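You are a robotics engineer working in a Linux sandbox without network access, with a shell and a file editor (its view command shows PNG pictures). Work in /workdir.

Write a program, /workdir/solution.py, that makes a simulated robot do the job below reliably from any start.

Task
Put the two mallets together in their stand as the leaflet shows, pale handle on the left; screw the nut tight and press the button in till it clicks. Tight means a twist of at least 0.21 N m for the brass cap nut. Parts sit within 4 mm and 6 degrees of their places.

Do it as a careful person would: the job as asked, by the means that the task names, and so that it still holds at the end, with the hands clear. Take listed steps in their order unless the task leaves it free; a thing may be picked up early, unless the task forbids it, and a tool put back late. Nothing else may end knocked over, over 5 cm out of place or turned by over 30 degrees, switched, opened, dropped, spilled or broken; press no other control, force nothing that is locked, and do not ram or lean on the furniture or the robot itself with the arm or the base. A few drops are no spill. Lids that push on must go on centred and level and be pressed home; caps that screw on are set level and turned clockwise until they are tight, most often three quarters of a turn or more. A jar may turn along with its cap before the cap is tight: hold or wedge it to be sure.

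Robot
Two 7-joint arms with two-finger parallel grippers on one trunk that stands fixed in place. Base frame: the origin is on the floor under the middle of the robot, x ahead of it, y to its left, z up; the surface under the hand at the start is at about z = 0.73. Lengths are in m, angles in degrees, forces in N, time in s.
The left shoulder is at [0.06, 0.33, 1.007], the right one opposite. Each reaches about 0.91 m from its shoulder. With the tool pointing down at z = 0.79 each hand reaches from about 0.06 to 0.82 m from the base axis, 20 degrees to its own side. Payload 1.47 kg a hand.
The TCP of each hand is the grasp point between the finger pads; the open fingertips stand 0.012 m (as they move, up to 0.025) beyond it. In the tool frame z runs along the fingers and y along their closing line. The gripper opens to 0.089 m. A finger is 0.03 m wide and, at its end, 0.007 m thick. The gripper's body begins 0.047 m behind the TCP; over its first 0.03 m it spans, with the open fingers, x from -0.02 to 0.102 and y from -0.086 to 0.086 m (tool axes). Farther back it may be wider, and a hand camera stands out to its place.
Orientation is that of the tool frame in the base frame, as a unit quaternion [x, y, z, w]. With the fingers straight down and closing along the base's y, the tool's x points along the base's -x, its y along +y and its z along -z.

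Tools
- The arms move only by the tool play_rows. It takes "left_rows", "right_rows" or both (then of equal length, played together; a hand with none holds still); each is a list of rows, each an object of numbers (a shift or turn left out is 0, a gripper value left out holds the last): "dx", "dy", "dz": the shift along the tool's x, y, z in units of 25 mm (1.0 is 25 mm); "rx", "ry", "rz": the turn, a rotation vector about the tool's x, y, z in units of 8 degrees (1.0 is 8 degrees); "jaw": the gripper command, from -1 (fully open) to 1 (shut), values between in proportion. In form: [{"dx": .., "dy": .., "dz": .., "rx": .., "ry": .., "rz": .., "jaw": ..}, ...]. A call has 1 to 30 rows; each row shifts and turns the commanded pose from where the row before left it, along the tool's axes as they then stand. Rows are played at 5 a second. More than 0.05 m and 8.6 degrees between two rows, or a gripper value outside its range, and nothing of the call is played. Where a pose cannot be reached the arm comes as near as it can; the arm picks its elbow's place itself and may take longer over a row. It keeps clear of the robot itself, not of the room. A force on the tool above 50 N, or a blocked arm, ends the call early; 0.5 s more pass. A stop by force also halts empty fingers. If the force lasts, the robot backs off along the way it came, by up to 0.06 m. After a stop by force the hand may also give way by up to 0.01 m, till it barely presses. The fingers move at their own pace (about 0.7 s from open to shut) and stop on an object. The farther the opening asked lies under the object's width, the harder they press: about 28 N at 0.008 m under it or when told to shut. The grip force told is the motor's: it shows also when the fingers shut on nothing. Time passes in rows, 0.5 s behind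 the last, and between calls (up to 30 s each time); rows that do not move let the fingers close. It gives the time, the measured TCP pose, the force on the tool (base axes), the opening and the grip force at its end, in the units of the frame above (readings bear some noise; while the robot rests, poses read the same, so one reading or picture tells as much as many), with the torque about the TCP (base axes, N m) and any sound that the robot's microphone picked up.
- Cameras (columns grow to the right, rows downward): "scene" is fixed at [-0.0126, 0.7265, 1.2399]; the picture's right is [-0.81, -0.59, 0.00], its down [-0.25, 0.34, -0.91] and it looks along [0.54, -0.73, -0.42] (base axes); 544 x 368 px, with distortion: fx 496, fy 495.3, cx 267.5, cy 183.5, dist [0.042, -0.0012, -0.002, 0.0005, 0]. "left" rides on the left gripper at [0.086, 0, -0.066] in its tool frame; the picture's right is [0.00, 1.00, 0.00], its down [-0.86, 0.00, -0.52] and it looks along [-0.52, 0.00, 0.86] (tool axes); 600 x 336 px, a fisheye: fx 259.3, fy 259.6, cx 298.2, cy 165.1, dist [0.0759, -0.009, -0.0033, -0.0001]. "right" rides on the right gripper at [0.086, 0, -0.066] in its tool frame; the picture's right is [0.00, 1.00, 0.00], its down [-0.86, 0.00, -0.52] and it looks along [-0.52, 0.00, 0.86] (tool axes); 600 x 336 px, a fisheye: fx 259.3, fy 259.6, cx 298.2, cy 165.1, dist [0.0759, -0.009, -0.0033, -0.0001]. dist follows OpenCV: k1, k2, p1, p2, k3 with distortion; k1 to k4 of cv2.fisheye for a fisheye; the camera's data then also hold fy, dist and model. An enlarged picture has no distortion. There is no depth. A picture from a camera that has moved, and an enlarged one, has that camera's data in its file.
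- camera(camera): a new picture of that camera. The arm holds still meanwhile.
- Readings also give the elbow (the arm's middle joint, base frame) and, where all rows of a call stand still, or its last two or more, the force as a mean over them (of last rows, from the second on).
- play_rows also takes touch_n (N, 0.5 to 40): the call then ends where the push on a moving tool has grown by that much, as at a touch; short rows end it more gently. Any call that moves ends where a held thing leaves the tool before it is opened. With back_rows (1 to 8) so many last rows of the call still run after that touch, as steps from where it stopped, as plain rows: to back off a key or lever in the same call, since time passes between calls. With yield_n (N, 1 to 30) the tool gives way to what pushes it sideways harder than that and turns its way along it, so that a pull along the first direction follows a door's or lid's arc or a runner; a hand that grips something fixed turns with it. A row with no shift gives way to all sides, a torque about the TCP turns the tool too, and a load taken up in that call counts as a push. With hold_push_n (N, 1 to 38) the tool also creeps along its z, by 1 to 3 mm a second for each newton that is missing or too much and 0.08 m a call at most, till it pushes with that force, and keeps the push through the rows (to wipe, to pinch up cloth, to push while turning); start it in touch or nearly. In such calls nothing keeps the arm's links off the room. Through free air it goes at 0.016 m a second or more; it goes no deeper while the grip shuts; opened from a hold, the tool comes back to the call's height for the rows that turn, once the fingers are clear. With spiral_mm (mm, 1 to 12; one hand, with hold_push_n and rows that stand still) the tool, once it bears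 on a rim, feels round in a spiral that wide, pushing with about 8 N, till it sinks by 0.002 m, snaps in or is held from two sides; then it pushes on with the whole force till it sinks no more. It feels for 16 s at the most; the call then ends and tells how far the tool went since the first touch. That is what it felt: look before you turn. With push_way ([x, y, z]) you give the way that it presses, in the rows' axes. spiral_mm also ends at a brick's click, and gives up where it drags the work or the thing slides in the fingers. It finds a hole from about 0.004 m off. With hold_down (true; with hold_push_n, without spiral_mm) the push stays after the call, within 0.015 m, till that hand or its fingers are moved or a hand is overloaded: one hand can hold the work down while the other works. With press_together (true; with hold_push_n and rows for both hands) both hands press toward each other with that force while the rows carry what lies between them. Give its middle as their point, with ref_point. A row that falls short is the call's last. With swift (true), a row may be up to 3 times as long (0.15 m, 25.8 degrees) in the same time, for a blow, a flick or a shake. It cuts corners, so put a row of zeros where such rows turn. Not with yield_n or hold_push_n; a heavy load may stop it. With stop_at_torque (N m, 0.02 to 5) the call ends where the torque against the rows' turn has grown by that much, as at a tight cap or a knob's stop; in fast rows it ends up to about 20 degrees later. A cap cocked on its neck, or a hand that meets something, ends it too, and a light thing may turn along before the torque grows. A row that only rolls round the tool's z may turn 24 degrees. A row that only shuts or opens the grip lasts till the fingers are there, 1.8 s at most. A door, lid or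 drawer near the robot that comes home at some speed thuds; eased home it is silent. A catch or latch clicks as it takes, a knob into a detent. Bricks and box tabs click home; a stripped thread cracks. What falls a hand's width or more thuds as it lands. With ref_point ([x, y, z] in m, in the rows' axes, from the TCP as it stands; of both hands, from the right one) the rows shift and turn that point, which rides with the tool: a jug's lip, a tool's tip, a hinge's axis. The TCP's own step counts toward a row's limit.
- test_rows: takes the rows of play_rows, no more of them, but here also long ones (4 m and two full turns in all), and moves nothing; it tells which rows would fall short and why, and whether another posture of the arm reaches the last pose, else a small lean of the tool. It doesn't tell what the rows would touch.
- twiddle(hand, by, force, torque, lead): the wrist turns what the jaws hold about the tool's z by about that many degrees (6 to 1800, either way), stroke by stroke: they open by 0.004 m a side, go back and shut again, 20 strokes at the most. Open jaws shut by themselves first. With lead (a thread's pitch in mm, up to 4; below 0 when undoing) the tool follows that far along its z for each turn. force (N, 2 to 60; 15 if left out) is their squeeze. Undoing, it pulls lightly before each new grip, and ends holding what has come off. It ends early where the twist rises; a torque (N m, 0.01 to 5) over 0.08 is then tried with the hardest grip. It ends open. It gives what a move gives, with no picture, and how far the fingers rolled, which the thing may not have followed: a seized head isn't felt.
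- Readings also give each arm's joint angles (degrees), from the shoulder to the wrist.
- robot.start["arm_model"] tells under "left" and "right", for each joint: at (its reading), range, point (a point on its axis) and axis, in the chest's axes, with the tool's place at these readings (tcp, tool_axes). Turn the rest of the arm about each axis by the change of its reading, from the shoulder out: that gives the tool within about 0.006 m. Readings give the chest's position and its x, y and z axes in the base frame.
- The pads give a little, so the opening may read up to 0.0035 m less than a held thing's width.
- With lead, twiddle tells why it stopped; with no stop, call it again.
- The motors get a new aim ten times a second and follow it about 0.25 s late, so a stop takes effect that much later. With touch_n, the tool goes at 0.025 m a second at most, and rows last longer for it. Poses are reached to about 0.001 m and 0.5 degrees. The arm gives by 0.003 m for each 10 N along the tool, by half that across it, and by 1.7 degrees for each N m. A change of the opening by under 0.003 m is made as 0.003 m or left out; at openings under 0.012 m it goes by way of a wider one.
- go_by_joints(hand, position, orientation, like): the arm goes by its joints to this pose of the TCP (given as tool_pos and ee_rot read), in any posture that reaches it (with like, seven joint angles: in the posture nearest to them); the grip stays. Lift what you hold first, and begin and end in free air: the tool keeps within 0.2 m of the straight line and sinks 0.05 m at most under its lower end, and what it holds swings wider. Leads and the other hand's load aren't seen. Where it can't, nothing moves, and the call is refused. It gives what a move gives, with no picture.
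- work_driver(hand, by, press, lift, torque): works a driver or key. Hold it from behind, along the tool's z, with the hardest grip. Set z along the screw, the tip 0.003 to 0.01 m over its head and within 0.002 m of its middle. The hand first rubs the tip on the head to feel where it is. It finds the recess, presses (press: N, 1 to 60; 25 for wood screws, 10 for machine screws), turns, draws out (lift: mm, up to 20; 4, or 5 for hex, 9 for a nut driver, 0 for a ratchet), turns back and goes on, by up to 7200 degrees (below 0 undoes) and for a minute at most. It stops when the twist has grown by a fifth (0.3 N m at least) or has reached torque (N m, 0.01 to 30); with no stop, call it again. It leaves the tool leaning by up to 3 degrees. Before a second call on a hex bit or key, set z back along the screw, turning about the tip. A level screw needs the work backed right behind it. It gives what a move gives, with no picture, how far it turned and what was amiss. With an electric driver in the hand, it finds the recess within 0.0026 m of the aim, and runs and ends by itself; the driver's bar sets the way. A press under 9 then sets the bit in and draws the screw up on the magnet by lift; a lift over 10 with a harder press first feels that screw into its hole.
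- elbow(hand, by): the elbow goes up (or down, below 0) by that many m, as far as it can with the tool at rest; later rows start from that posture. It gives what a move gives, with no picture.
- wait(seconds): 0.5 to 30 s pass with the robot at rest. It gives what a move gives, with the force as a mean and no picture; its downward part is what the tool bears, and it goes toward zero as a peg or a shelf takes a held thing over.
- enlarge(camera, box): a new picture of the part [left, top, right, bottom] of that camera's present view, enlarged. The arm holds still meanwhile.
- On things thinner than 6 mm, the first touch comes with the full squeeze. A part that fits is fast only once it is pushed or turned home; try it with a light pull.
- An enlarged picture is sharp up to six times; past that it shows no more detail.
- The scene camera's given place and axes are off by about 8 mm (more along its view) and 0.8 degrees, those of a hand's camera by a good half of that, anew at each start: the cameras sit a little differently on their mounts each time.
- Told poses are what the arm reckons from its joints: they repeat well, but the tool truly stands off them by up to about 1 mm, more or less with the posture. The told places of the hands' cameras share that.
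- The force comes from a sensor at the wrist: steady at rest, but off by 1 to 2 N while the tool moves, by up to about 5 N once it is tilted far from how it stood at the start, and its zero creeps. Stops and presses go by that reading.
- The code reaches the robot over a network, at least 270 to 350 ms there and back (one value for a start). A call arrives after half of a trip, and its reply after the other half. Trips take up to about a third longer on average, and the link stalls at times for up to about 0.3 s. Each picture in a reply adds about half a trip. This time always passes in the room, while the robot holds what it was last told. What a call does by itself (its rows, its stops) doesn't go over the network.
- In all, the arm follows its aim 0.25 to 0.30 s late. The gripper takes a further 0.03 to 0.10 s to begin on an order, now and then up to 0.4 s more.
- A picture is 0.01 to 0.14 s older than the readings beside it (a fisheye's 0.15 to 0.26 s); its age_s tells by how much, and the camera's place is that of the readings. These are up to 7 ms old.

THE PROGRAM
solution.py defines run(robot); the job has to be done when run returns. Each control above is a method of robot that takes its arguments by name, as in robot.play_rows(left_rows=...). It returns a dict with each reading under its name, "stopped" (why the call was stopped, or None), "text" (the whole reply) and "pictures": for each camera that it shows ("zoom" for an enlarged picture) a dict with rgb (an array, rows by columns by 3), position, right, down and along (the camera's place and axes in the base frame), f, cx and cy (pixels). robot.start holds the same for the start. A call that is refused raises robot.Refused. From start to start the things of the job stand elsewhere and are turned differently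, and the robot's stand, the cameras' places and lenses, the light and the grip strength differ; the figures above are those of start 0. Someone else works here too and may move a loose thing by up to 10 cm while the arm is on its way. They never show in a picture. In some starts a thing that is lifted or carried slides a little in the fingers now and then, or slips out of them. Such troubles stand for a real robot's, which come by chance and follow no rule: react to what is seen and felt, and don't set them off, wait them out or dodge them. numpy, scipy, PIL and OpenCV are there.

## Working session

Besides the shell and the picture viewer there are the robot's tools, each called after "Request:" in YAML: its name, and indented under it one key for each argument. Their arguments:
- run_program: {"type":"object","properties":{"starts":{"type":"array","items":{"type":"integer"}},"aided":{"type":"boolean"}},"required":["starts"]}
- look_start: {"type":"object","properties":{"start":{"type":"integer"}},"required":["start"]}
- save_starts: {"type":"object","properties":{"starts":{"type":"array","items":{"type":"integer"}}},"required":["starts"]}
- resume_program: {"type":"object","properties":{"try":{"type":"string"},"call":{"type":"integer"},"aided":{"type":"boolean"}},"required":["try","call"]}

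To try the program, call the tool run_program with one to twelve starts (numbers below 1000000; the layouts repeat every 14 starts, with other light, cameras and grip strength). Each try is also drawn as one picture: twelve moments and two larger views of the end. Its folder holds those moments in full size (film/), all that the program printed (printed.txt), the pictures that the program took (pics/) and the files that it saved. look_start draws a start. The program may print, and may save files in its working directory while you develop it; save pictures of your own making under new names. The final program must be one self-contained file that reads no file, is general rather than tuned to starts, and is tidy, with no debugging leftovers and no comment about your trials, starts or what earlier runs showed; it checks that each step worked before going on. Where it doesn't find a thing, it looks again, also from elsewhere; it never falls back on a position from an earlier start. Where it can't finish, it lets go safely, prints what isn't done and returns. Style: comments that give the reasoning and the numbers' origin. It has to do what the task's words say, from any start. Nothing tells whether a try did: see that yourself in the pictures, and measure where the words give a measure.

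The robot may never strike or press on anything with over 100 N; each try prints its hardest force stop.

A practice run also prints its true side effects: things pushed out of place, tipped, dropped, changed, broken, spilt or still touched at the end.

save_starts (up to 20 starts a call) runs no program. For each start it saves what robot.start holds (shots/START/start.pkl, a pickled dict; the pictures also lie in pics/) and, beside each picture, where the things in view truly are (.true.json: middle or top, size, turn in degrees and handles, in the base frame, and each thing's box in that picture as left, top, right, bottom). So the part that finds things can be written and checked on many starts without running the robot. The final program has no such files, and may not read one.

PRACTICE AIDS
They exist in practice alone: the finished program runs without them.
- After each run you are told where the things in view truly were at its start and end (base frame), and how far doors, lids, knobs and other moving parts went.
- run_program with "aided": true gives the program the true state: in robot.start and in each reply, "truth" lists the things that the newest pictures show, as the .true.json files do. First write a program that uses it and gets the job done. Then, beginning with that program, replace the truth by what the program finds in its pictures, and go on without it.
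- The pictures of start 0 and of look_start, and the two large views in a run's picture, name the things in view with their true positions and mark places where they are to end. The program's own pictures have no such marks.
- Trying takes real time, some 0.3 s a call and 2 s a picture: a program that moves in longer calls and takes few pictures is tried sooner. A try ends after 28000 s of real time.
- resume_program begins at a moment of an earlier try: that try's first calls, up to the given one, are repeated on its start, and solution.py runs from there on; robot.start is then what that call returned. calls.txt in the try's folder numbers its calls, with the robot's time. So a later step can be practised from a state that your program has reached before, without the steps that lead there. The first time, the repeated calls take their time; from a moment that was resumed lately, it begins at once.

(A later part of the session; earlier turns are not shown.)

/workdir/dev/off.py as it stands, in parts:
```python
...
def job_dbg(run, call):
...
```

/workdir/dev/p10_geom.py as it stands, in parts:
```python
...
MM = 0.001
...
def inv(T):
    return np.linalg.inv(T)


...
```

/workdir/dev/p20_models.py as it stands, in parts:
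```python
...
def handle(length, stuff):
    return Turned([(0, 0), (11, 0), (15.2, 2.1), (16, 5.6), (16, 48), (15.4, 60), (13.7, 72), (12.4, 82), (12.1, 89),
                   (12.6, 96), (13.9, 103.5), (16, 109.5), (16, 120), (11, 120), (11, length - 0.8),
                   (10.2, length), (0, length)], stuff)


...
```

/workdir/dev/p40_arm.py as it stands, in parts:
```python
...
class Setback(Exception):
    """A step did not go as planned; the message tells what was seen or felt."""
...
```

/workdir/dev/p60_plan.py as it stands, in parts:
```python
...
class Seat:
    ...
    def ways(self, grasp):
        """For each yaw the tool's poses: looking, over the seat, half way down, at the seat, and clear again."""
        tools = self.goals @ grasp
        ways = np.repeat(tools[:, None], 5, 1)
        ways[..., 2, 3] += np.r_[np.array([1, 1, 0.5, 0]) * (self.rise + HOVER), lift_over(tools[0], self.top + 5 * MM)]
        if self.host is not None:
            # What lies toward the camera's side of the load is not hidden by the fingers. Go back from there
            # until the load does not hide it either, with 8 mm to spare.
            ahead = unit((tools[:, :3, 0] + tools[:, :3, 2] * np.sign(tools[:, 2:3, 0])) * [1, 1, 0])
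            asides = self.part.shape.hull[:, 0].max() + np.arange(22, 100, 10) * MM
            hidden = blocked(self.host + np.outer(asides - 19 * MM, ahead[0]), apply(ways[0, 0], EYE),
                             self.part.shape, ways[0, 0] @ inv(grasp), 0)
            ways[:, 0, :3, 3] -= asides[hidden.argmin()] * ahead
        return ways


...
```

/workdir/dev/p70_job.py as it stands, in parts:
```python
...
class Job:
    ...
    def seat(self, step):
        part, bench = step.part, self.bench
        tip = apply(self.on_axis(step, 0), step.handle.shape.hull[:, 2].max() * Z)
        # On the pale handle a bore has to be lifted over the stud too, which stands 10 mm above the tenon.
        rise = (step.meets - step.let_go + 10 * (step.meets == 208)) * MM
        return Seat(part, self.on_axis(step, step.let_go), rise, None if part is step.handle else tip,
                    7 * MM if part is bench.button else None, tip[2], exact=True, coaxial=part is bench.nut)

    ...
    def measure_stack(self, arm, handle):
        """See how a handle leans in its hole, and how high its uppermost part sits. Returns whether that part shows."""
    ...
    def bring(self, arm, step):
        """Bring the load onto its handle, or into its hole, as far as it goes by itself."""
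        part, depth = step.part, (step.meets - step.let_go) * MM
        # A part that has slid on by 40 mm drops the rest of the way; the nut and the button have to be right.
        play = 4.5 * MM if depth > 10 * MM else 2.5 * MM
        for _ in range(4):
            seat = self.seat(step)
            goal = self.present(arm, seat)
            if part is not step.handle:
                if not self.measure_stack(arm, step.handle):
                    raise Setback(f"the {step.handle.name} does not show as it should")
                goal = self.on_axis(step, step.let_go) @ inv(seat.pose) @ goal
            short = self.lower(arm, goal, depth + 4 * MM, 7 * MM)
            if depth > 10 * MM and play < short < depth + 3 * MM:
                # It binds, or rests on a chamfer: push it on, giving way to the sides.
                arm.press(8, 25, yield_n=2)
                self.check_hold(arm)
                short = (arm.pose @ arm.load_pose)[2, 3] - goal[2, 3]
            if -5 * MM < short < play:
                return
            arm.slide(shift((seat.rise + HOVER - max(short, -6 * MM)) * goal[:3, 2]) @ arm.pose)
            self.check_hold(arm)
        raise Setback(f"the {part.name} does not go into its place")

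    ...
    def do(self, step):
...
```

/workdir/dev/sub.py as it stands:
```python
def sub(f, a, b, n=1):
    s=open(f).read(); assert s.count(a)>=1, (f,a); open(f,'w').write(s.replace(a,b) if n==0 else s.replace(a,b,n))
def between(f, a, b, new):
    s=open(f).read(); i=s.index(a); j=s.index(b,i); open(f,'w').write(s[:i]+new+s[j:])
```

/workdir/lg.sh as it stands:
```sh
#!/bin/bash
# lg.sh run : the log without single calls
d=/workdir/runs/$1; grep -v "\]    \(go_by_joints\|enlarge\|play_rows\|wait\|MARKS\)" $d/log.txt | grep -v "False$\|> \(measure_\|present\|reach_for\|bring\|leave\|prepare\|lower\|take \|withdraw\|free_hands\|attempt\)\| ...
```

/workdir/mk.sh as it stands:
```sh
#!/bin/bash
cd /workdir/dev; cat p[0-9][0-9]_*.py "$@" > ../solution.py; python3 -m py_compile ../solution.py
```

```bash
cd /workdir; grep -A14 "> draw_out" runs/031_start30/log.txt | sed 's/  */ /g' | cut -c1-200; ./lg.sh 031_start30 170 | grep "EVENT\|SETBACK\|> do \|STACK.*False\|detour\|DEVI\|REFUS\|\] cross head\|\] cap nut\|\] second\|\] fitt"; grep -B8 "does not show as" runs/031_start30/log.txt | sed 's/  */ /g' | cut -c1-200
```

```text
[21 664s cpu35] > draw_out second ferrule
[21 664s cpu35] > touch second ferrule [ 0.6419 -0.0427 0.7936] [-0.026 -0.015 0. ]
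[22 697s cpu38] play_rows left {'left_rows': 1} [0.5535 0.2849 1.0597] F [-0.6, 0.2, 0.3] M [-0.03, -0.08, -0.02] gap 0.0 22.4 
[23 699s cpu39] go_by_joints left {} [0.5598 0.0431 0.8989] (array([ 36., 18., 0., 110., -34., 47., -2.]),) F [-0.4, 0.2, -0.7] M [-0.01, -0.08, -0.01] gap 0.0 22.0 
[24 701s cpu39] go_by_joints left {} [ 0.6282 -0.0472 0.8441] (array([ 42., 38., -1., 94., -65., 40., 16.]),) F [-0.9, 0.7, 0.0] M [-0.09, -0.12, -0.1] gap 0.0 22.3 
[25 702s cpu39] play_rows left {'left_rows': 2} [ 0.6283 -0.0458 0.8219] F [-1.1, 0.9, -0.2] M [-0.1, -0.14, -0.12] gap 0.0 22.0 
[26 703s cpu39] play_rows left {'left_rows': 1} [ 0.6288 -0.046 0.82 ] F [-0.9, 0.8, -0.3] M [-0.08, -0.14, -0.1] gap 0.0 22.0 
[27 704s cpu39] play_rows left {'left_rows': 1} [ 0.6281 -0.0466 0.8205] F [-0.7, 0.8, -0.1] M [-0.08, -0.12, -0.09] gap 0.0 21.8 
[28 707s cpu39] play_rows left {'left_rows': 7, 'touch_n': 2.5} [ 0.6277 -0.0467 0.815 ] F [-0.8, 0.5, 0.9] M [-0.11, -0.1, -0.11] gap 0.0 21.9 stopped in row 7 (left hand): the force on the tool chan
[28 707s cpu39] < touch (left, [ 0.6284 -0.0464 0.8447])
[29 710s cpu39] play_rows left {'left_rows': 11, 'hold_push_n': 4} [ 0.6018 -0.062 0.8031] F [-0.6, 0.6, 0.3] M [-0.07, -0.06, -0.07] gap 0.0 22.0 
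[30 711s cpu39] play_rows left {'left_rows': 3} [ 0.6015 -0.0615 0.8426] F [-0.9, 1.2, -0.1] M [-0.13, -0.12, -0.15] gap 0.0 22.4 
[31 712s cpu39] play_rows left {'left_rows': 1} [ 0.6022 -0.0612 0.8553] F [-1.0, 0.7, 0.1] M [-0.08, -0.12, -0.09] gap 0.0 21.7 
[31 712s cpu39] < draw_out False
[31 712s cpu39] < SETBACK do no arm could take the second ferrule as it lay
[21 664s] fittings block (([ 0.6094, -0.2417, 0.74 ]), 98, 0, ' err [ 0.4 0.3 -0. ] tilt 0')
[21 664s] second ferrule (([ 0.6419, -0.0427, 0.7869]), 0, 0, ' err [-0.1 0.3 -0.1] tilt 0')
[21 664s] cap nut (([ 0.6128, -0.2663, 0.7585]), 0, 0, ' err [0.8 0.7 0.5] tilt 0')
[21 664s] cross head (([ 0.7458, -0.2873, 0.7531]), 126, 0, ' err [-0.2 -0.3 0.1] tilt 0')
[21 664s] > do second ferrule
[21 664s] > detour second ferrule seat(second ferrule [ 0.6744 -0.0402 0.8575]) <class 'contextlib.nullcontext'> inf
[31 712s] < SETBACK do no arm could take the second ferrule as it lay
[39 724s] STACK brown handle False mark 0.00 (c0.00 e0.29) [-3.1 1.2 -1.4 0.7 1.3 0. ] [0.46 0.29] [] lean [-0.36 -0.19] err [ -0.7 -119.2 -0.5] tilt 0
[54 752s] fittings block (([ 0.6092, -0.2413, 0.7397]), 98, 0, ' err [ 0.2 0.7 -0.3] tilt 0')
[54 752s] second ferrule (([ 0.5796, -0.0518, 0.7369]), 0, 0, ' err [-0.4 0.2 -0.1] tilt 180')
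[54 752s] cap nut (([ 0.6127, -0.2661, 0.7585]), 0, 0, ' err [0.7 0.9 0.5] tilt 0')
[54 752s] cross head (([ 0.7461, -0.2868, 0.7527]), 126, 0, ' err [ 0.1 0.2 -0.3] tilt 0')
[54 752s] > do second ferrule
[74 808s] > do dark head
[99 856s] > do cap nut
[99 856s] > detour cap nut seat(cap nut [0.6757 0.0791 0.9547]) <class 'contextlib.nullcontext'> inf
[99 856s] < detour (plan(1.85 right tilt 0 at [-0. 0. 27.6]), seat(cap nut [0.536 0.064 0.736]))
[132 925s] EVENT play_rows left [0.5377 0.0656 0.8164] None stopped in row 4 (left hand): the held thing left the tool; the comman
[132 925s] < SETBACK take the cap nut slipped out of the fingers
[140 937s] STACK pale handle False mark 0.02 (c0.00 e0.23) [-1.1 -0.5 0.5 0.3 0.1 0. ] [0.76 0.78 0.79] [1.6] lean [-0.35 0.02] err [137.7 12.1 218.2] tilt 0
[157 970s] fittings block (([ 0.6091, -0.2418, 0.74 ]), 98, 0, ' err [0.1 0.2 0. ] tilt 0')
[157 970s] second ferrule (([ 0.6742, -0.0403, 0.8645]), 90, 1, ' err [-0.8 -0.3 -0.5] tilt 180')
[157 970s] cap nut (([0.538 , 0.0679, 0.7385]), 0, 0, ' err [-0. 0.9 0.5] tilt 0')
[157 970s] cross head (([ 0.7455, -0.2875, 0.753 ]), 126, 0, ' err [-0.5 -0.5 0. ] tilt 0')
[157 970s] > do cap nut
[200 1214s] > do cross head
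[215 1247s] EVENT play_rows right [ 0.7441 -0.2855 0.8283] None stopped in row 4 (right hand): the held thing left the tool; the comma
[215 1247s] < SETBACK take the cross head slipped out of the fingers
[227 1268s] STACK brown handle False mark 0.22 (c0.08 e0.15) [-0.2 0.2 -0. 0.1 -0.3 48.4] [0.55 0.87 0.15] [] lean [-0.04 -0.53] err [-74.8 255.4 141.5] tilt 0
[246 1308s] fittings block (([ 0.6093, -0.2418, 0.7401]), 98, 0, ' err [0.3 0.2 0.1] tilt 0')
[246 1308s] second ferrule (([ 0.6742, -0.0403, 0.8647]), 90, 1, ' err [-0.8 -0.3 -0.3] tilt 180')
[246 1308s] cap nut (([0.674 , 0.0781, 0.9558]), 90, 0, ' err [-1. -0.9 0.8] tilt 0')
[246 1308s] cross head (([ 0.749 , -0.2964, 0.753 ]), 119, 0, ' err [ 0. -0.4 0. ] tilt 0')
[246 1308s] > do cross head
[257 1359s] EVENT go_by_joints right [ 0.7097 -0.1885 0.9037] thud stopped (right hand): the held thing left the tool; the commanded pose
[257 1359s] < SETBACK present the cross head slipped out of the fingers
[267 1375s] STACK brown handle False mark 0.22 (c0.08 e0.15) [-0.6 0.4 -0.2 0.1 -0.2 48. ] [0.56 0.86 0.15] [] lean [-0.1 -0.52] err [-103.9 305.5 141.7] tilt 90
[283 1412s] fittings block (([ 0.6091, -0.2417, 0.74 ]), 98, 0, ' err [ 0.1 0.3 -0. ] tilt 0')
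[283 1412s] second ferrule (([ 0.6742, -0.0402, 0.8644]), 90, 1, ' err [-0.8 -0.2 -0.6] tilt 180')
[283 1412s] cap nut (([0.6739, 0.0784, 0.9557]), 90, 0, ' err [-1.1 -0.6 0.7] tilt 0')
[283 1412s] cross head (([ 0.7778, -0.3464, 0.753 ]), 24, 90, ' err [-0.2 -0.4 -0. ] tilt 90')
[283 1412s] > do cross head
[283 1412s] > detour cross head seat(cross head [ 0.6742 -0.0403 0.8714]) <class 'contextlib.nullcontext'> inf
[283 1412s] < detour (plan(3.50 right tilt 30 at [ 1. 23. 8.5]), seat(cross head [0.513 0.064 0.7891]))
[323 1527s] EVENT go_by_joints right [ 0.5828 -0.1094 0.9104] None stopped (right hand): the held thing left the tool; the commanded pose
[323 1527s] < SETBACK present the cross head slipped out of the fingers
[333 1543s] STACK brown handle False mark 0.21 (c0.08 e0.15) [-0.7 0.3 -0.2 0.2 -0.1 48.4] [0.57 0.84 0.15] [] lean [-0.16 -0.56] err [ 69.1 53.5 141.4] tilt 90
[349 1582s] fittings block (([ 0.6105, -0.2465, 0.74 ]), 97, 0, ' err [ 0.5 -0.5 -0. ] tilt 0')
[349 1582s] second ferrule (([ 0.6744, -0.0404, 0.8644]), 90, 1, ' err [-0.6 -0.4 -0.6] tilt 180')
[349 1582s] cap nut (([0.6745, 0.0783, 0.9554]), 90, 0, ' err [-0.5 -0.7 0.4] tilt 0')
[349 1582s] cross head (([ 0.6047, -0.0939, 0.753 ]), 108, 90, ' err [-0.3 0.1 -0. ] tilt 90')
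[349 1582s] > do cross head
[349 1582s] > detour cross head seat(cross head [ 0.6743 -0.0405 0.8714]) <class 'contextlib.nullcontext'> inf
[349 1582s] < detour (plan(3.65 left tilt 15 at [41. 22.2 9.6]), seat(cross head [0.536 0.087 0.759]))
[368 1646s] > detour cross head seat(cross head [ 0.6743 -0.0405 0.8714]) <class 'contextlib.nullcontext'> inf
[368 1646s] < detour (plan(3.01 left tilt 15 at [-0. 23. 6.5]), seat(cross head [0.513 0.064 0.7891]))
[404 1722s] STACK brown handle False mark 0.00 (c0.00 e0.00) [0. 0. 0. 0. 0. 0.] [0. 0.] [] lean [-0.28 -0.48] err [-0.6 -0.4 -0.6] tilt 180
[404 1722s] < SETBACK bring the brown handle does not show as it should
[421 1758s] STACK brown handle False mark 0.21 (c0.08 e0.15) [-0.1 0.2 -0.2 0.1 -0.3 48.6] [0.55 0.87 0.15] [] lean [-0.28 -0.48] err [ 140.2 -104.6 110.4] tilt 90
[438 1795s] fittings block (([ 0.6105, -0.2463, 0.74 ]), 98, 0, ' err [ 0.5 -0.3 -0. ] tilt 0')
[438 1795s] second ferrule (([ 0.6741, -0.0404, 0.8647]), 90, 1, ' err [-0.9 -0.4 -0.3] tilt 180')
[438 1795s] cap nut (([0.6738, 0.0778, 0.9551]), 90, 0, ' err [-1.2 -1.2 0.1] tilt 0')
[438 1795s] cross head (([0.5342, 0.0643, 0.7831]), 173, 90, ' err [ 0.2 0.3 -0.9] tilt 90')
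[438 1795s] > do cross head
[463 1875s] > do button
[495 1943s] EVENT play_rows right [ 0.6834 -0.0349 0.9569] snap 
[402 1722s cpu303] go_by_joints right {} [ 0.6734 -0.1383 0.9577] (array([ -3., 40., -0., 86., 77., 84., -126.]),) F [0.0, 0.4, -1.2] M [-0.09, 0.0, 0.0] gap 0.0461 26.8 
[402 1722s cpu303] > measure_load right
[403 1722s cpu303] enlarge right {'box': [151, 94, 456, 336]}
[403 1722s cpu307] LOAD cross head mark 1.27 (c0.70 e0.58) [-1.5 -0.3 -0.7 0.1 0.7 -0.1] 55 truth-err [-0.7 -0.5 -1.1] tilt 179
[403 1722s cpu307] < present [ 0.6743 -0.0405 0.8714]
[403 1722s cpu307] > measure_stack right brown handle
[404 1722s cpu307] enlarge right {'box': [249, 130, 351, 231]}
[404 1722s cpu308] STACK brown handle False mark 0.00 (c0.00 e0.00) [0. 0. 0. 0. 0. 0.] [0. 0.] [] lean [-0.28 -0.48] truth-err [-0.6 -0.4 -0.6] tilt 180
[404 1722s cpu308] < SETBACK bring the brown handle does not show as it should
```

```bash
cd /workdir; python3 -c "
import cv2,numpy as np
a=[cv2.resize(cv2.imread(f'runs/031_start30/ov{n:04d}.png'),(480,400)) for n in (403,404)]; cv2.imwrite('/tmp/a.png',np.hstack(a))"; ./lg.sh 031_start30 170 | sed -n '/^\[368 /,/^\[463 /p' | grep "prepare\|put_\|LOAD\|STACK brown"
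```

```text
[378 1666s] > put_down left seat(cross head [0.513 0.064 0.7891])
[384 1682s] LOAD cross head mark 1.42 (c0.68 e0.74) [-0.2 -0.5 -1.3 0.3 0. 0.1] 1 err [0.8 0.1 0.3] tilt 90
[389 1690s] < prepare plan(3.47 right tilt 15 at [-22.2 -0. 28.5])
[403 1722s] LOAD cross head mark 1.27 (c0.70 e0.58) [-1.5 -0.3 -0.7 0.1 0.7 -0.1] 55 err [-0.7 -0.5 -1.1] tilt 179
[404 1722s] STACK brown handle False mark 0.00 (c0.00 e0.00) [0. 0. 0. 0. 0. 0.] [0. 0.] [] lean [-0.28 -0.48] err [-0.6 -0.4 -0.6] tilt 180
[405 1730s] > put_back right
[409 1738s] > put_here right
[421 1758s] STACK brown handle False mark 0.21 (c0.08 e0.15) [-0.1 0.2 -0.2 0.1 -0.3 48.6] [0.55 0.87 0.15] [] lean [-0.28 -0.48] err [ 140.2 -104.6 110.4] tilt 90
[422 1758s] STACK brown handle True mark 1.34 (c0.59 e0.76) [-0.5 0.9 0.1 0.5 -0. -0. ] [0.49 0.76] [] lean [-0.09 -0.51] err [-0.9 -0.4 -0.3] tilt 180
[438 1795s] < prepare plan(3.47 right tilt 15 at [-22.2 -0. 28.5])
[452 1851s] LOAD cross head mark 1.24 (c0.69 e0.56) [-7.2 -0.3 2.5 -0.1 -0.5 0. ] 55 err [ 0. -0.3 -1.1] tilt 179
[454 1857s] LOAD cross head mark 1.27 (c0.71 e0.56) [-0.7 0.4 -1. 0. -0.4 -0.2] 55 err [-0.4 -0.4 -1.1] tilt 180
[455 1857s] STACK brown handle True mark 0.00 (c0.00 e0.00) [ 0.3 0.1 0.1 0.2 -0.1 -0. ] [0.53 0. ] [] lean [-0.12 -0.25] err [-0.1 -0.7 -0.3] tilt 180
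[463 1875s] STACK brown handle True mark 1.45 (c0.86 e0.61) [ 0.4 1.3 -0.8 0.2 -0.1 0.2] [0.47 0. 0.61] [] lean [-0.16 -0.23] err [-0.2 0.4 -1.3] tilt 180
```

View /tmp/a.png

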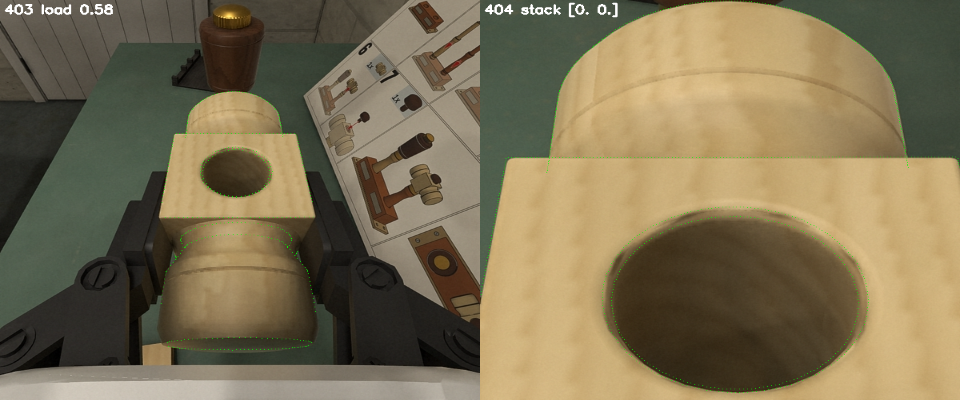

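```bash
cd /workdir/dev; cat > /tmp/e.py <<'E'
from sub import *
sub('p60_plan.py','''            ways[:, 0, :3, 3] -= asides[hidden.argmin()] * ahead
''','''            # A glimpse through the load's bore does not count.
            ways[:, 0, :3, 3] -= (asides[hidden].max(initial=asides[0] - 10 * MM) + 10 * MM) * ahead
''')
sub('p70_job.py','''                if not self.measure_stack(arm, step.handle):
                    raise Setback(f"the {step.handle.name} does not show as it should")
''','''                # If the load hides the handle after all, the lean that was last seen has to do.
                self.measure_stack(arm, step.handle)
''')
E
PYTHONPATH=. python3 /tmp/e.py; cat > /tmp/t.py <<'E'
from off import *
job,b,d=job_dbg('031_start30',404); a=job.right; seat=job.seat(job.steps[6]); w=seat.ways(inv(a.load_pose)); print(w[:,0,:3,3]-w[:,1,:3,3])
E
PYTHONPATH=. python3 /tmp/t.py; OMP_NUM_THREADS=1 timeout 500 python3 t14.py 0 1 2 3 4 5 6 7 8 9 10 11 12 13 | cut -c1-330; ../mk.sh d_log.py
```

```text
L0 pal l90(0,17)c1.6 bro l90(0,17)c1.6 fir l45(-12,22)c4.2 sec l15(-8,22)c2.2 dar l0(-0,4)c0.3 [cap n r0(-0,22)c1.8-> [0.49 0.08]] cap l0(-0,22)c1.9 cro r15(0,7)c2.2 but r0(0,17)c1.8 29s
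L1 pal l90(0,17)c1.6 bro l90(0,17)c1.6 fir l45(-12,22)c4.1 sec l0(0,21)c2.1 dar l0(-0,4)c0.3 cap l2(0,23)c4.5 cro r15(0,7)c4.5 but r15(-6,19)c2.1 35s
L2 pal l90(0,17)c1.6 bro l90(0,17)c1.4 fir r45(-12,22)c4.0 sec r15(-8,22)c2.2 dar l15(-0,4)c1.3 [cap n r0(0,22)c1.9-> [0.54 0.06]] cap l0(0,22)c2.5 cro r15(0,7)c2.4 but r15(-6,19)c2.3 33s
L3 pal l90(0,17)c1.6 bro l90(0,17)c1.6 fir l45(-12,22)c4.1 sec l15(-8,22)c2.2 dar l15(-0,4)c0.4 [cap n r0(-0,22)c1.8-> [0.49 0.11]] cap l0(0,22)c1.9 cro r15(0,7)c2.3 but r0(0,17)c1.8 37s
L4 pal l90(0,17)c1.6 bro l90(0,17)c1.6 fir r45(-12,22)c4.0 sec r15(-8,22)c2.2 dar r30(0,4)c0.5 [cap n r0(-0,22)c1.8-> [0.49 0.11]] cap l0(0,22)c1.9 cro r15(0,7)c2.3 but l15(-6,19)c3.3 38s
L5 [dark  l15(-0,4)c0.6-> [0.54 0.06]] pal l90(0,17)c1.6 bro l90(0,17)c1.4 fir r45(-12,22)c4.3 sec r15(-8,22)c2.3 dar l15(-0,4)c0.4 [cap n r0(0,22)c1.8-> [0.54 0.06]] cap l0(0,22)c2.5 cro r15(0,7)c2.3 but r0(0,17)c2.4 40s
L6 [butto r0(8,13)c1.7-> [0.54 0.06]] pal l90(0,17)c1.8 bro l90(0,17)c2.1 fir r45(-12,22)c4.3 sec r15(-8,22)c2.4 dar l15(-0,4)c0.4 [cap n r0(0,22)c1.9-> [0.54 0.  ]] cap l0(0,22)c2.7 cro r15(0,7)c2.4 but r15(-6,19)c2.2 44s
L7 [butto r0(8,13)c2.0-> [0.5 0.1]] pal l90(0,17)c1.6 bro l90(0,17)c1.5 fir l45(-12,22)c4.2 sec l0(0,21)c2.1 dar l15(-0,4)c0.4 cap l0(-0,22)c1.9 cro r15(0,7)c2.4 but l0(0,17)c1.7 47s
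L8 pal l90(0,17)c1.6 bro l90(0,17)c1.6 fir r45(-12,22)c4.2 sec l0(0,21)c2.3 dar l15(-0,4)c1.8 cap l0(-0,22)c2.0 cro r45(0,13)c2.9 but l0(0,17)c1.7 37s
L9 pal l90(0,17)c1.6 bro l90(0,17)c1.5 fir r45(-12,22)c4.4 sec r0(0,21)c2.1 dar l0(-0,4)c0.4 [cap n r0(-0,22)c1.9-> [ 0.5 -0.1]] cap l0(-0,22)c1.9 cro r15(0,7)c2.8 but r0(0,17)c1.6 36sTraceback (most recent call last):
  File "/tmp/t.py", line 1, in <module>
    from off import *
  File "/workdir/dev/off.py", line 5, in <module>
    exec(''.join(open(f).read() for f in sorted(glob.glob('/workdir/dev/p[0-9][0-9]_*.py'))),ns)
    ~~~~^^^^^^^^^^^^^^^^^^^^^^^^^^^^^^^^^^^^^^^^^^^^^^^^^^^^^^^^^^^^^^^^^^^^^^^^^^^^^^^^^^^^^^^^
  File "<string>", line 6, in <module>
ModuleNotFoundError: No module named 'cv2'
Traceback (most recent call last):
  File "/workdir/dev/t14.py", line 15, in <module>
    job,b=make(L); log=[]
          ~~~~^^^
  File "/workdir/dev/t14.py", line 5, in make
    d,cams,views,b0=cached(L); robot=Fake(L,None); job=Job(robot); b=job.bench
                    ~~~~~~^^^
  File "/workdir/dev/off.py", line 29, in cached
    d,cams,views,b=survey(L); pickle.dump(({k:(c.mount,c.table_hue) for k,c in cams.items()},b.stand.pose),open(f,'wb')); return d,cams,views,b
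                   ~~~~~~^^^
  File "/workdir/dev/off.py", line 21, in survey
    Ts=[b.calibrate(cams['left'],views[2:5]+views[1:2]),b.calibrate(cams['right'],views[7:10]+views[6:7])]
                                                        ~~~~~~~~~~~^^^^^^^^^^^^^^^^^^^^^^^^^^^^^^^^^^^^^^
  File "<string>", line 1242, in calibrate
Setback: the stand's edges do not match the pictures
```

```bash
cd /workdir/dev; cp /tmp/t.py t42.py; OMP_NUM_THREADS=1 python3 t42.py; grep -n "glimpse" -A2 p60_plan.py; ../mk.sh d_log.py; tail -3 ../solution.py
```

```text
[[-0.0006 -0.1551  0.    ]
 [ 0.0006  0.1551  0.    ]]
54:            # A glimpse through the load's bore does not count.
55-            ways[:, 0, :3, 3] -= (asides[hidden].max(initial=asides[0] - 10 * MM) + 10 * MM) * ahead
56-        return ways
    finally:
        L('end'); print('calls', CALLS[0], 'time', NOW[0], 'cpu', round(time.process_time()))
        pickle.dump(dict(rec=REC, start=JOB[0].left.robot.start if JOB else robot.start), open('rec.pkl', 'wb'))
```

Request:
run_program:
  starts: [31,32,33,34,35,36,37,38]
  aided: true

```text
start 31: the program ran to its end; ended at 857 s after 307 calls; force stops 0; side effects: none; picture: runs/032_start31/film.png
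truly, at the start (base frame, m): pale studded handle middle [0.535, 0.274, 0.758], turned -119.0 degrees; brass ferrule middle [0.529, -0.132, 0.757], turned -89.0 degrees; dark tapered head middle [0.439, -0.287, 0.767], turned -33.0 degrees; brown bored handle middle [0.553, 0.345, 0.758], turned -119.0 degrees; brass ferrule middle [0.529, -0.182, 0.757], turned -89.0 degrees; pale cross head middle [0.641, -0.188, 0.753], turned 153.0 degrees; brass cap nut middle [0.529, -0.229, 0.758], turned -89.0 degrees; dark wooden button middle [0.495, -0.385, 0.742], turned 5.0 degrees; fittings block middle [0.529, -0.204, 0.74], turned -89.0 degrees; handle cradle middle [0.518, 0.324, 0.741], turned -119.0 degrees; pale segment middle [0.475, -0.519, 0.741], turned -80.0 degrees; pale segment middle [0.547, -0.519, 0.741], turned -82.0 degrees
truly, at the end (base frame, m): pale studded handle middle [0.625, 0.13, 0.847], turned -38.0 degrees; brass ferrule middle [0.625, 0.129, 0.865], turned -127.0 degrees; dark tapered head middle [0.625, 0.129, 0.909], turned -42.0 degrees; brown bored handle middle [0.625, 0.01, 0.828], turned -45.0 degrees; brass ferrule middle [0.626, 0.01, 0.865], turned -104.0 degrees; pale cross head middle [0.626, 0.01, 0.895], turned -90.0 degrees; brass cap nut middle [0.625, 0.13, 0.955], turned -106.0 degrees; dark wooden button middle [0.625, 0.01, 0.918], turned 5.0 degrees; handle cradle middle [0.518, 0.324, 0.741], turned -119.0 degrees; pale segment middle [0.475, -0.519, 0.741], turned -80.0 degrees; fittings block middle [0.529, -0.204, 0.74], turned -89.0 degrees; pale segment middle [0.547, -0.519, 0.741], turned -82.0 degrees; pale segment middle [0.475, -0.597, 0.741], turned -106.0 degrees; red segment middle [0.547, -0.597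, 0.741], turned -115.0 degrees
Both mallets stand assembled; the nut is tight, the button in.
calls 307 time 857.2 cpu 220

start 32: the program ran to its end; ended at 2327 s after 955 calls; force stops 0; side effects: none; picture: runs/032_start32/film.png
truly, at the start (base frame, m): pale studded handle middle [0.532, 0.348, 0.758], turned -91.0 degrees; brass ferrule middle [0.621, -0.121, 0.757], turned -114.0 degrees; dark tapered head middle [0.713, -0.173, 0.767], turned -48.0 degrees; brown bored handle middle [0.514, 0.418, 0.758], turned -91.0 degrees; brass ferrule middle [0.6, -0.167, 0.757], turned -114.0 degrees; pale cross head middle [0.459, -0.022, 0.753], turned 65.0 degrees; brass cap nut middle [0.581, -0.21, 0.758], turned -114.0 degrees; dark wooden button middle [0.546, 0.012, 0.742], turned 24.0 degrees; fittings block middle [0.591, -0.187, 0.74], turned -114.0 degrees; pale segment middle [0.547, -0.469, 0.741], turned -82.0 degrees; pale segment middle [0.475, -0.469, 0.741], turned -80.0 degrees; red segment middle [0.547, -0.547, 0.741], turned -115.0 degrees; handle cradle middle [0.493, 0.383, 0.741], turned -91.0 degrees; pale segment middle [0.475, -0.547, 0.741], turned -106.0 degrees; clear press plate middle [0.687, -0.55, 0.742], turned -90.0 degrees; pale segment middle [0.547, -0.625, 0.741], turned -108.0 degrees
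truly, at the end (base frame, m): pale studded handle middle [0.625, 0.179, 0.847], turned -22.0 degrees; brass ferrule middle [0.625, 0.179, 0.865], turned 169.0 degrees; dark tapered head middle [0.625, 0.179, 0.909], turned -97.0 degrees; brown bored handle middle [0.625, 0.06, 0.828], turned -46.0 degrees; brass ferrule middle [0.625, 0.06, 0.865], turned -119.0 degrees; pale cross head middle [0.625, 0.06, 0.895], turned 89.0 degrees; brass cap nut middle [0.625, 0.179, 0.955], turned -131.0 degrees; dark wooden button middle [0.625, 0.06, 0.918], turned -114.0 degrees; handle cradle middle [0.493, 0.383, 0.741], turned -91.0 degrees; pale segment middle [0.475, -0.469, 0.741], turned -80.0 degrees; pale segment middle [0.547, -0.469, 0.741], turned -82.0 degrees; pale segment middle [0.475, -0.547, 0.741], turned -106.0 degrees; red segment middle [0.547, -0.547, 0.741], turned -115.0 degrees; dark segment middle [0.475, -0.625, 0.741], turned -91.0 degrees; fittings block middle [0.591, -0.187, 0.74], turned -114.0 degrees
Setback: the button does not go into its place.
Setback: the button does not go into its place.
Setback: the button does not go into its place.
Setback: the button does not go into its place.
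Setback: the button does not go into its place.
Setback: the button does not go into its place.
Setback: the button does not go into its place.
Setback: the button does not go into its place.
Both mallets stand assembled; the nut is tight, the button in.
calls 955 time 2326.6 cpu 837

start 33: the program ran to its end; ended at 1056 s after 376 calls; force stops 0; side effects: none; picture: runs/032_start33/film.png
truly, at the start (base frame, m): pale studded handle middle [0.598, 0.279, 0.758], turned -116.0 degrees; brass ferrule middle [0.665, -0.222, 0.757], turned -100.0 degrees; dark tapered head middle [0.739, 0.036, 0.767], turned -174.0 degrees; brown bored handle middle [0.612, 0.35, 0.758], turned -116.0 degrees; brass ferrule middle [0.656, -0.271, 0.757], turned -100.0 degrees; pale cross head middle [0.538, -0.093, 0.753], turned -37.0 degrees; brass cap nut middle [0.648, -0.317, 0.758], turned -100.0 degrees; dark wooden button middle [0.499, -0.413, 0.742], turned 35.0 degrees; handle cradle middle [0.578, 0.328, 0.741], turned -116.0 degrees; fittings block middle [0.653, -0.292, 0.74], turned -100.0 degrees
truly, at the end (base frame, m): pale studded handle middle [0.675, 0.08, 0.847], turned 63.0 degrees; brass ferrule middle [0.675, 0.08, 0.865], turned -47.0 degrees; dark tapered head middle [0.675, 0.08, 0.909], turned -49.0 degrees; brown bored handle middle [0.675, -0.04, 0.828], turned -122.0 degrees; brass ferrule middle [0.675, -0.04, 0.865], turned -103.0 degrees; pale cross head middle [0.675, -0.04, 0.895], turned 89.0 degrees; brass cap nut middle [0.675, 0.08, 0.955], turned -110.0 degrees; dark wooden button middle [0.675, -0.04, 0.918], turned 31.0 degrees; handle cradle middle [0.578, 0.328, 0.741], turned -116.0 degrees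; pale segment middle [0.525, -0.569, 0.741], turned -80.0 degrees; fittings block middle [0.653, -0.292, 0.74], turned -100.0 degrees; pale segment middle [0.597, -0.569, 0.741], turned -82.0 degrees
Setback: the dark head slipped out of the fingers.
Setback: the cap nut slipped out of the fingers.
Both mallets stand assembled; the nut is tight, the button in.
calls 376 time 1056.3 cpu 292

start 34: the program ran to its end; ended at 889 s after 344 calls; force stops 0; side effects: none; picture: runs/032_start34/film.png
truly, at the start (base frame, m): pale studded handle middle [0.693, 0.235, 0.758], turned -121.0 degrees; brass ferrule middle [0.619, -0.212, 0.757], turned -107.0 degrees; dark tapered head middle [0.555, -0.067, 0.767], turned 78.0 degrees; brown bored handle middle [0.713, 0.305, 0.758], turned -121.0 degrees; brass ferrule middle [0.604, -0.259, 0.757], turned -107.0 degrees; pale cross head middle [0.487, -0.318, 0.753], turned 99.0 degrees; brass cap nut middle [0.59, -0.304, 0.758], turned -107.0 degrees; dark wooden button middle [0.658, -0.102, 0.75], turned -86.0 degrees; handle cradle middle [0.677, 0.286, 0.741], turned -121.0 degrees; fittings block middle [0.598, -0.28, 0.74], turned -107.0 degrees
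truly, at the end (base frame, m): pale studded handle middle [0.675, 0.08, 0.847], turned -136.0 degrees; brass ferrule middle [0.675, -0.04, 0.865], turned -107.0 degrees; dark tapered head middle [0.675, 0.08, 0.909], turned -4.0 degrees; brown bored handle middle [0.675, -0.04, 0.828], turned -120.0 degrees; brass ferrule middle [0.675, 0.08, 0.865], turned 112.0 degrees; pale cross head middle [0.675, -0.04, 0.895], turned -90.0 degrees; brass cap nut middle [0.675, 0.08, 0.955], turned -60.0 degrees; dark wooden button middle [0.675, -0.04, 0.918], turned -87.0 degrees; fittings block middle [0.598, -0.28, 0.74], turned -107.0 degrees; pale segment middle [0.525, -0.569, 0.741], turned -80.0 degrees; pale segment middle [0.597, -0.569, 0.741], turned -82.0 degrees
Both mallets stand assembled; the nut is tight, the button in.
calls 344 time 888.9 cpu 236

start 35: the program ran to its end; ended at 1166 s after 438 calls; force stops 0; side effects: none; picture: runs/032_start35/film.png
truly, at the start (base frame, m): pale studded handle middle [0.558, 0.259, 0.758], turned -90.0 degrees; brass ferrule middle [0.457, -0.059, 0.757], turned -72.0 degrees; dark tapered head middle [0.606, -0.137, 0.767], turned 38.0 degrees; brown bored handle middle [0.539, 0.329, 0.758], turned -90.0 degrees; brass ferrule middle [0.473, -0.107, 0.757], turned -72.0 degrees; pale cross head middle [0.744, -0.256, 0.753], turned 79.0 degrees; brass cap nut middle [0.487, -0.151, 0.758], turned -72.0 degrees; dark wooden button middle [0.573, -0.014, 0.742], turned -10.0 degrees; fittings block middle [0.479, -0.128, 0.74], turned -72.0 degrees; handle cradle middle [0.519, 0.294, 0.741], turned -90.0 degrees; pale segment middle [0.547, -0.519, 0.741], turned -82.0 degrees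; pale segment middle [0.475, -0.519, 0.741], turned -80.0 degrees; red segment middle [0.547, -0.597, 0.741], turned -115.0 degrees; pale segment middle [0.475, -0.597, 0.741], turned -106.0 degrees; clear press plate middle [0.687, -0.6, 0.742], turned -90.0 degrees
truly, at the end (base frame, m): pale studded handle middle [0.625, 0.13, 0.847], turned -36.0 degrees; brass ferrule middle [0.625, 0.13, 0.865], turned -173.0 degrees; dark tapered head middle [0.625, 0.129, 0.909], turned -65.0 degrees; brown bored handle middle [0.625, 0.01, 0.828], turned -45.0 degrees; brass ferrule middle [0.625, 0.01, 0.865], turned -71.0 degrees; pale cross head middle [0.625, 0.01, 0.895], turned 91.0 degrees; brass cap nut middle [0.625, 0.13, 0.955], turned -92.0 degrees; dark wooden button middle [0.625, 0.01, 0.918], turned 2.0 degrees; handle cradle middle [0.519, 0.294, 0.741], turned -90.0 degrees; pale segment middle [0.475, -0.519, 0.741], turned -80.0 degrees; pale segment middle [0.547, -0.519, 0.741], turned -82.0 degrees; pale segment middle [0.475, -0.597, 0.741], turned -106.0 degrees; fittings block middle [0.479, -0.128, 0.74], turned -72.0 degrees; red segment middle [0.547, -0.597, 0.741], turned -115.0 degrees
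Setback: the brown handle slipped out of the fingers.
Setback: the button does not go into its place.
Both mallets stand assembled; the nut is tight, the button in.
calls 437 time 1166.2 cpu 339

start 36: the program ran to its end; ended at 1896 s after 701 calls; force stops 0; side effects: none; picture: runs/032_start36/film.png
truly, at the start (base frame, m): pale studded handle middle [0.602, 0.343, 0.758], turned -60.0 degrees; brass ferrule middle [0.559, -0.004, 0.757], turned -85.0 degrees; dark tapered head middle [0.774, 0.1, 0.767], turned 27.0 degrees; brown bored handle middle [0.551, 0.395, 0.758], turned -60.0 degrees; brass ferrule middle [0.563, -0.053, 0.757], turned -85.0 degrees; pale cross head middle [0.577, -0.251, 0.753], turned 9.0 degrees; brass cap nut middle [0.568, -0.1, 0.758], turned -85.0 degrees; dark wooden button middle [0.479, -0.088, 0.742], turned -103.0 degrees; fittings block middle [0.565, -0.075, 0.74], turned -85.0 degrees; handle cradle middle [0.551, 0.354, 0.741], turned -60.0 degrees; pale segment middle [0.525, -0.419, 0.741], turned -80.0 degrees
truly, at the end (base frame, m): pale studded handle middle [0.675, 0.23, 0.847], turned 166.0 degrees; brass ferrule middle [0.675, 0.23, 0.865], turned -5.0 degrees; dark tapered head middle [0.675, 0.23, 0.909], turned 0.0 degrees; brown bored handle middle [0.675, 0.11, 0.828], turned -43.0 degrees; brass ferrule middle [0.675, 0.11, 0.865], turned -79.0 degrees; pale cross head middle [0.675, 0.11, 0.895], turned 92.0 degrees; brass cap nut middle [0.675, 0.23, 0.955], turned -106.0 degrees; dark wooden button middle [0.675, 0.11, 0.918], turned -19.0 degrees; pale segment middle [0.525, -0.419, 0.741], turned -80.0 degrees; handle cradle middle [0.551, 0.354, 0.741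], turned -60.0 degrees; pale segment middle [0.525, -0.497, 0.741], turned -106.0 degrees; pale segment middle [0.597, -0.419, 0.741], turned -82.0 degrees; dark segment middle [0.525, -0.575, 0.741], turned -91.0 degrees; red segment middle [0.597, -0.497, 0.741], turned -115.0 degrees
Setback: the brown handle slipped out of the fingers.
Setback: the cross head slipped out of the fingers.
Setback: the cross head slipped out of the fingers.
Setback: the fingers shut to 0 mm on the cross head.
Setback: the button does not go into its place.
Setback: the button does not show in its place.
Setback: the button is not where it was seen.
Setback: the button is not where it was seen.
Both mallets stand assembled; the nut is tight, the button in.
calls 701 time 1895.9 cpu 710

start 37: the program ran to its end; ended at 865 s after 312 calls; force stops 0; side effects: none; picture: runs/032_start37/film.png
truly, at the start (base frame, m): pale studded handle middle [0.555, 0.187, 0.758], turned -86.0 degrees; brass ferrule middle [0.459, -0.202, 0.757], turned -94.0 degrees; dark tapered head middle [0.502, 0.033, 0.767], turned 136.0 degrees; brown bored handle middle [0.531, 0.255, 0.758], turned -86.0 degrees; brass ferrule middle [0.456, -0.252, 0.757], turned -94.0 degrees; pale cross head middle [0.762, -0.355, 0.753], turned -97.0 degrees; brass cap nut middle [0.453, -0.299, 0.758], turned -94.0 degrees; dark wooden button middle [0.562, -0.168, 0.742], turned 70.0 degrees; handle cradle middle [0.513, 0.219, 0.741], turned -86.0 degrees; fittings block middle [0.454, -0.274, 0.74], turned -94.0 degrees; mallet leaflet middle [0.839, 0.115, 0.863], turned -83.0 degrees
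truly, at the end (base frame, m): pale studded handle middle [0.626, 0.08, 0.847], turned 162.0 degrees; brass ferrule middle [0.626, 0.08, 0.865], turned -83.0 degrees; dark tapered head middle [0.626, 0.08, 0.909], turned 131.0 degrees; brown bored handle middle [0.625, -0.04, 0.828], turned -105.0 degrees; brass ferrule middle [0.625, -0.04, 0.865], turned -109.0 degrees; pale cross head middle [0.625, -0.04, 0.895], turned -90.0 degrees; brass cap nut middle [0.626, 0.08, 0.955], turned -107.0 degrees; dark wooden button middle [0.625, -0.04, 0.918], turned 70.0 degrees; fittings block middle [0.454, -0.274, 0.74], turned -94.0 degrees; handle cradle middle [0.513, 0.219, 0.741], turned -86.0 degrees; pale segment middle [0.475, -0.569, 0.741], turned -80.0 degrees; pale segment middle [0.547, -0.569, 0.741], turned -82.0 degrees; pale segment middle [0.475, -0.647, 0.741], turned -106.0 degrees
Both mallets stand assembled; the nut is tight, the button in.
calls 311 time 864.4 cpu 217

start 38: the program ran to its end; ended at 1604 s after 631 calls; force stops 0; side effects: none; picture: runs/032_start38/film.png
truly, at the start (base frame, m): pale studded handle middle [0.469, 0.27, 0.758], turned -89.0 degrees; brass ferrule middle [0.423, 0.032, 0.757], turned -78.0 degrees; dark tapered head middle [0.52, -0.216, 0.767], turned 178.0 degrees; brown bored handle middle [0.449, 0.34, 0.758], turned -89.0 degrees; brass ferrule middle [0.434, -0.017, 0.757], turned -78.0 degrees; pale cross head middle [0.673, -0.293, 0.753], turned 108.0 degrees; brass cap nut middle [0.444, -0.063, 0.758], turned -78.0 degrees; dark wooden button middle [0.56, -0.058, 0.742], turned 131.0 degrees; fittings block middle [0.439, -0.038, 0.74], turned -78.0 degrees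; handle cradle middle [0.429, 0.305, 0.741], turned -89.0 degrees; mallet leaflet middle [0.728, 0.035, 0.863], turned -93.0 degrees; pale segment middle [0.425, -0.469, 0.741], turned -80.0 degrees; pale segment middle [0.497, -0.469, 0.741], turned -82.0 degrees
truly, at the end (base frame, m): pale studded handle middle [0.575, 0.181, 0.847], turned -24.0 degrees; brass ferrule middle [0.575, 0.181, 0.865], turned 140.0 degrees; dark tapered head middle [0.575, 0.18, 0.909], turned 91.0 degrees; brown bored handle middle [0.575, 0.06, 0.828], turned -31.0 degrees; brass ferrule middle [0.575, 0.06, 0.865], turned -80.0 degrees; pale cross head middle [0.575, 0.06, 0.895], turned -90.0 degrees; brass cap nut middle [0.575, 0.181, 0.955], turned -98.0 degrees; dark wooden button middle [0.575, 0.06, 0.918], turned -171.0 degrees; handle cradle middle [0.429, 0.305, 0.741], turned -89.0 degrees; pale segment middle [0.425, -0.469, 0.741], turned -80.0 degrees; pale segment middle [0.497, -0.469, 0.741], turned -82.0 degrees; pale segment middle [0.425, -0.547, 0.741], turned -106.0 degrees; red segment middle [0.497, -0.547, 0.741], turned -115.0 degrees; dark segment middle [0.425, -0.625, 0.741], turned -91.0 degrees; pale segment middle [0.497, -0.625, 0.741], turned -108.0 degrees
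Setback: the button does not go into its place.
Setback: the button does not go into its place.
Setback: the button does not go into its place.
Setback: the button does not go into its place.
Both mallets stand assembled; the nut is tight, the button in.
calls 630 time 1604.0 cpu 540
```

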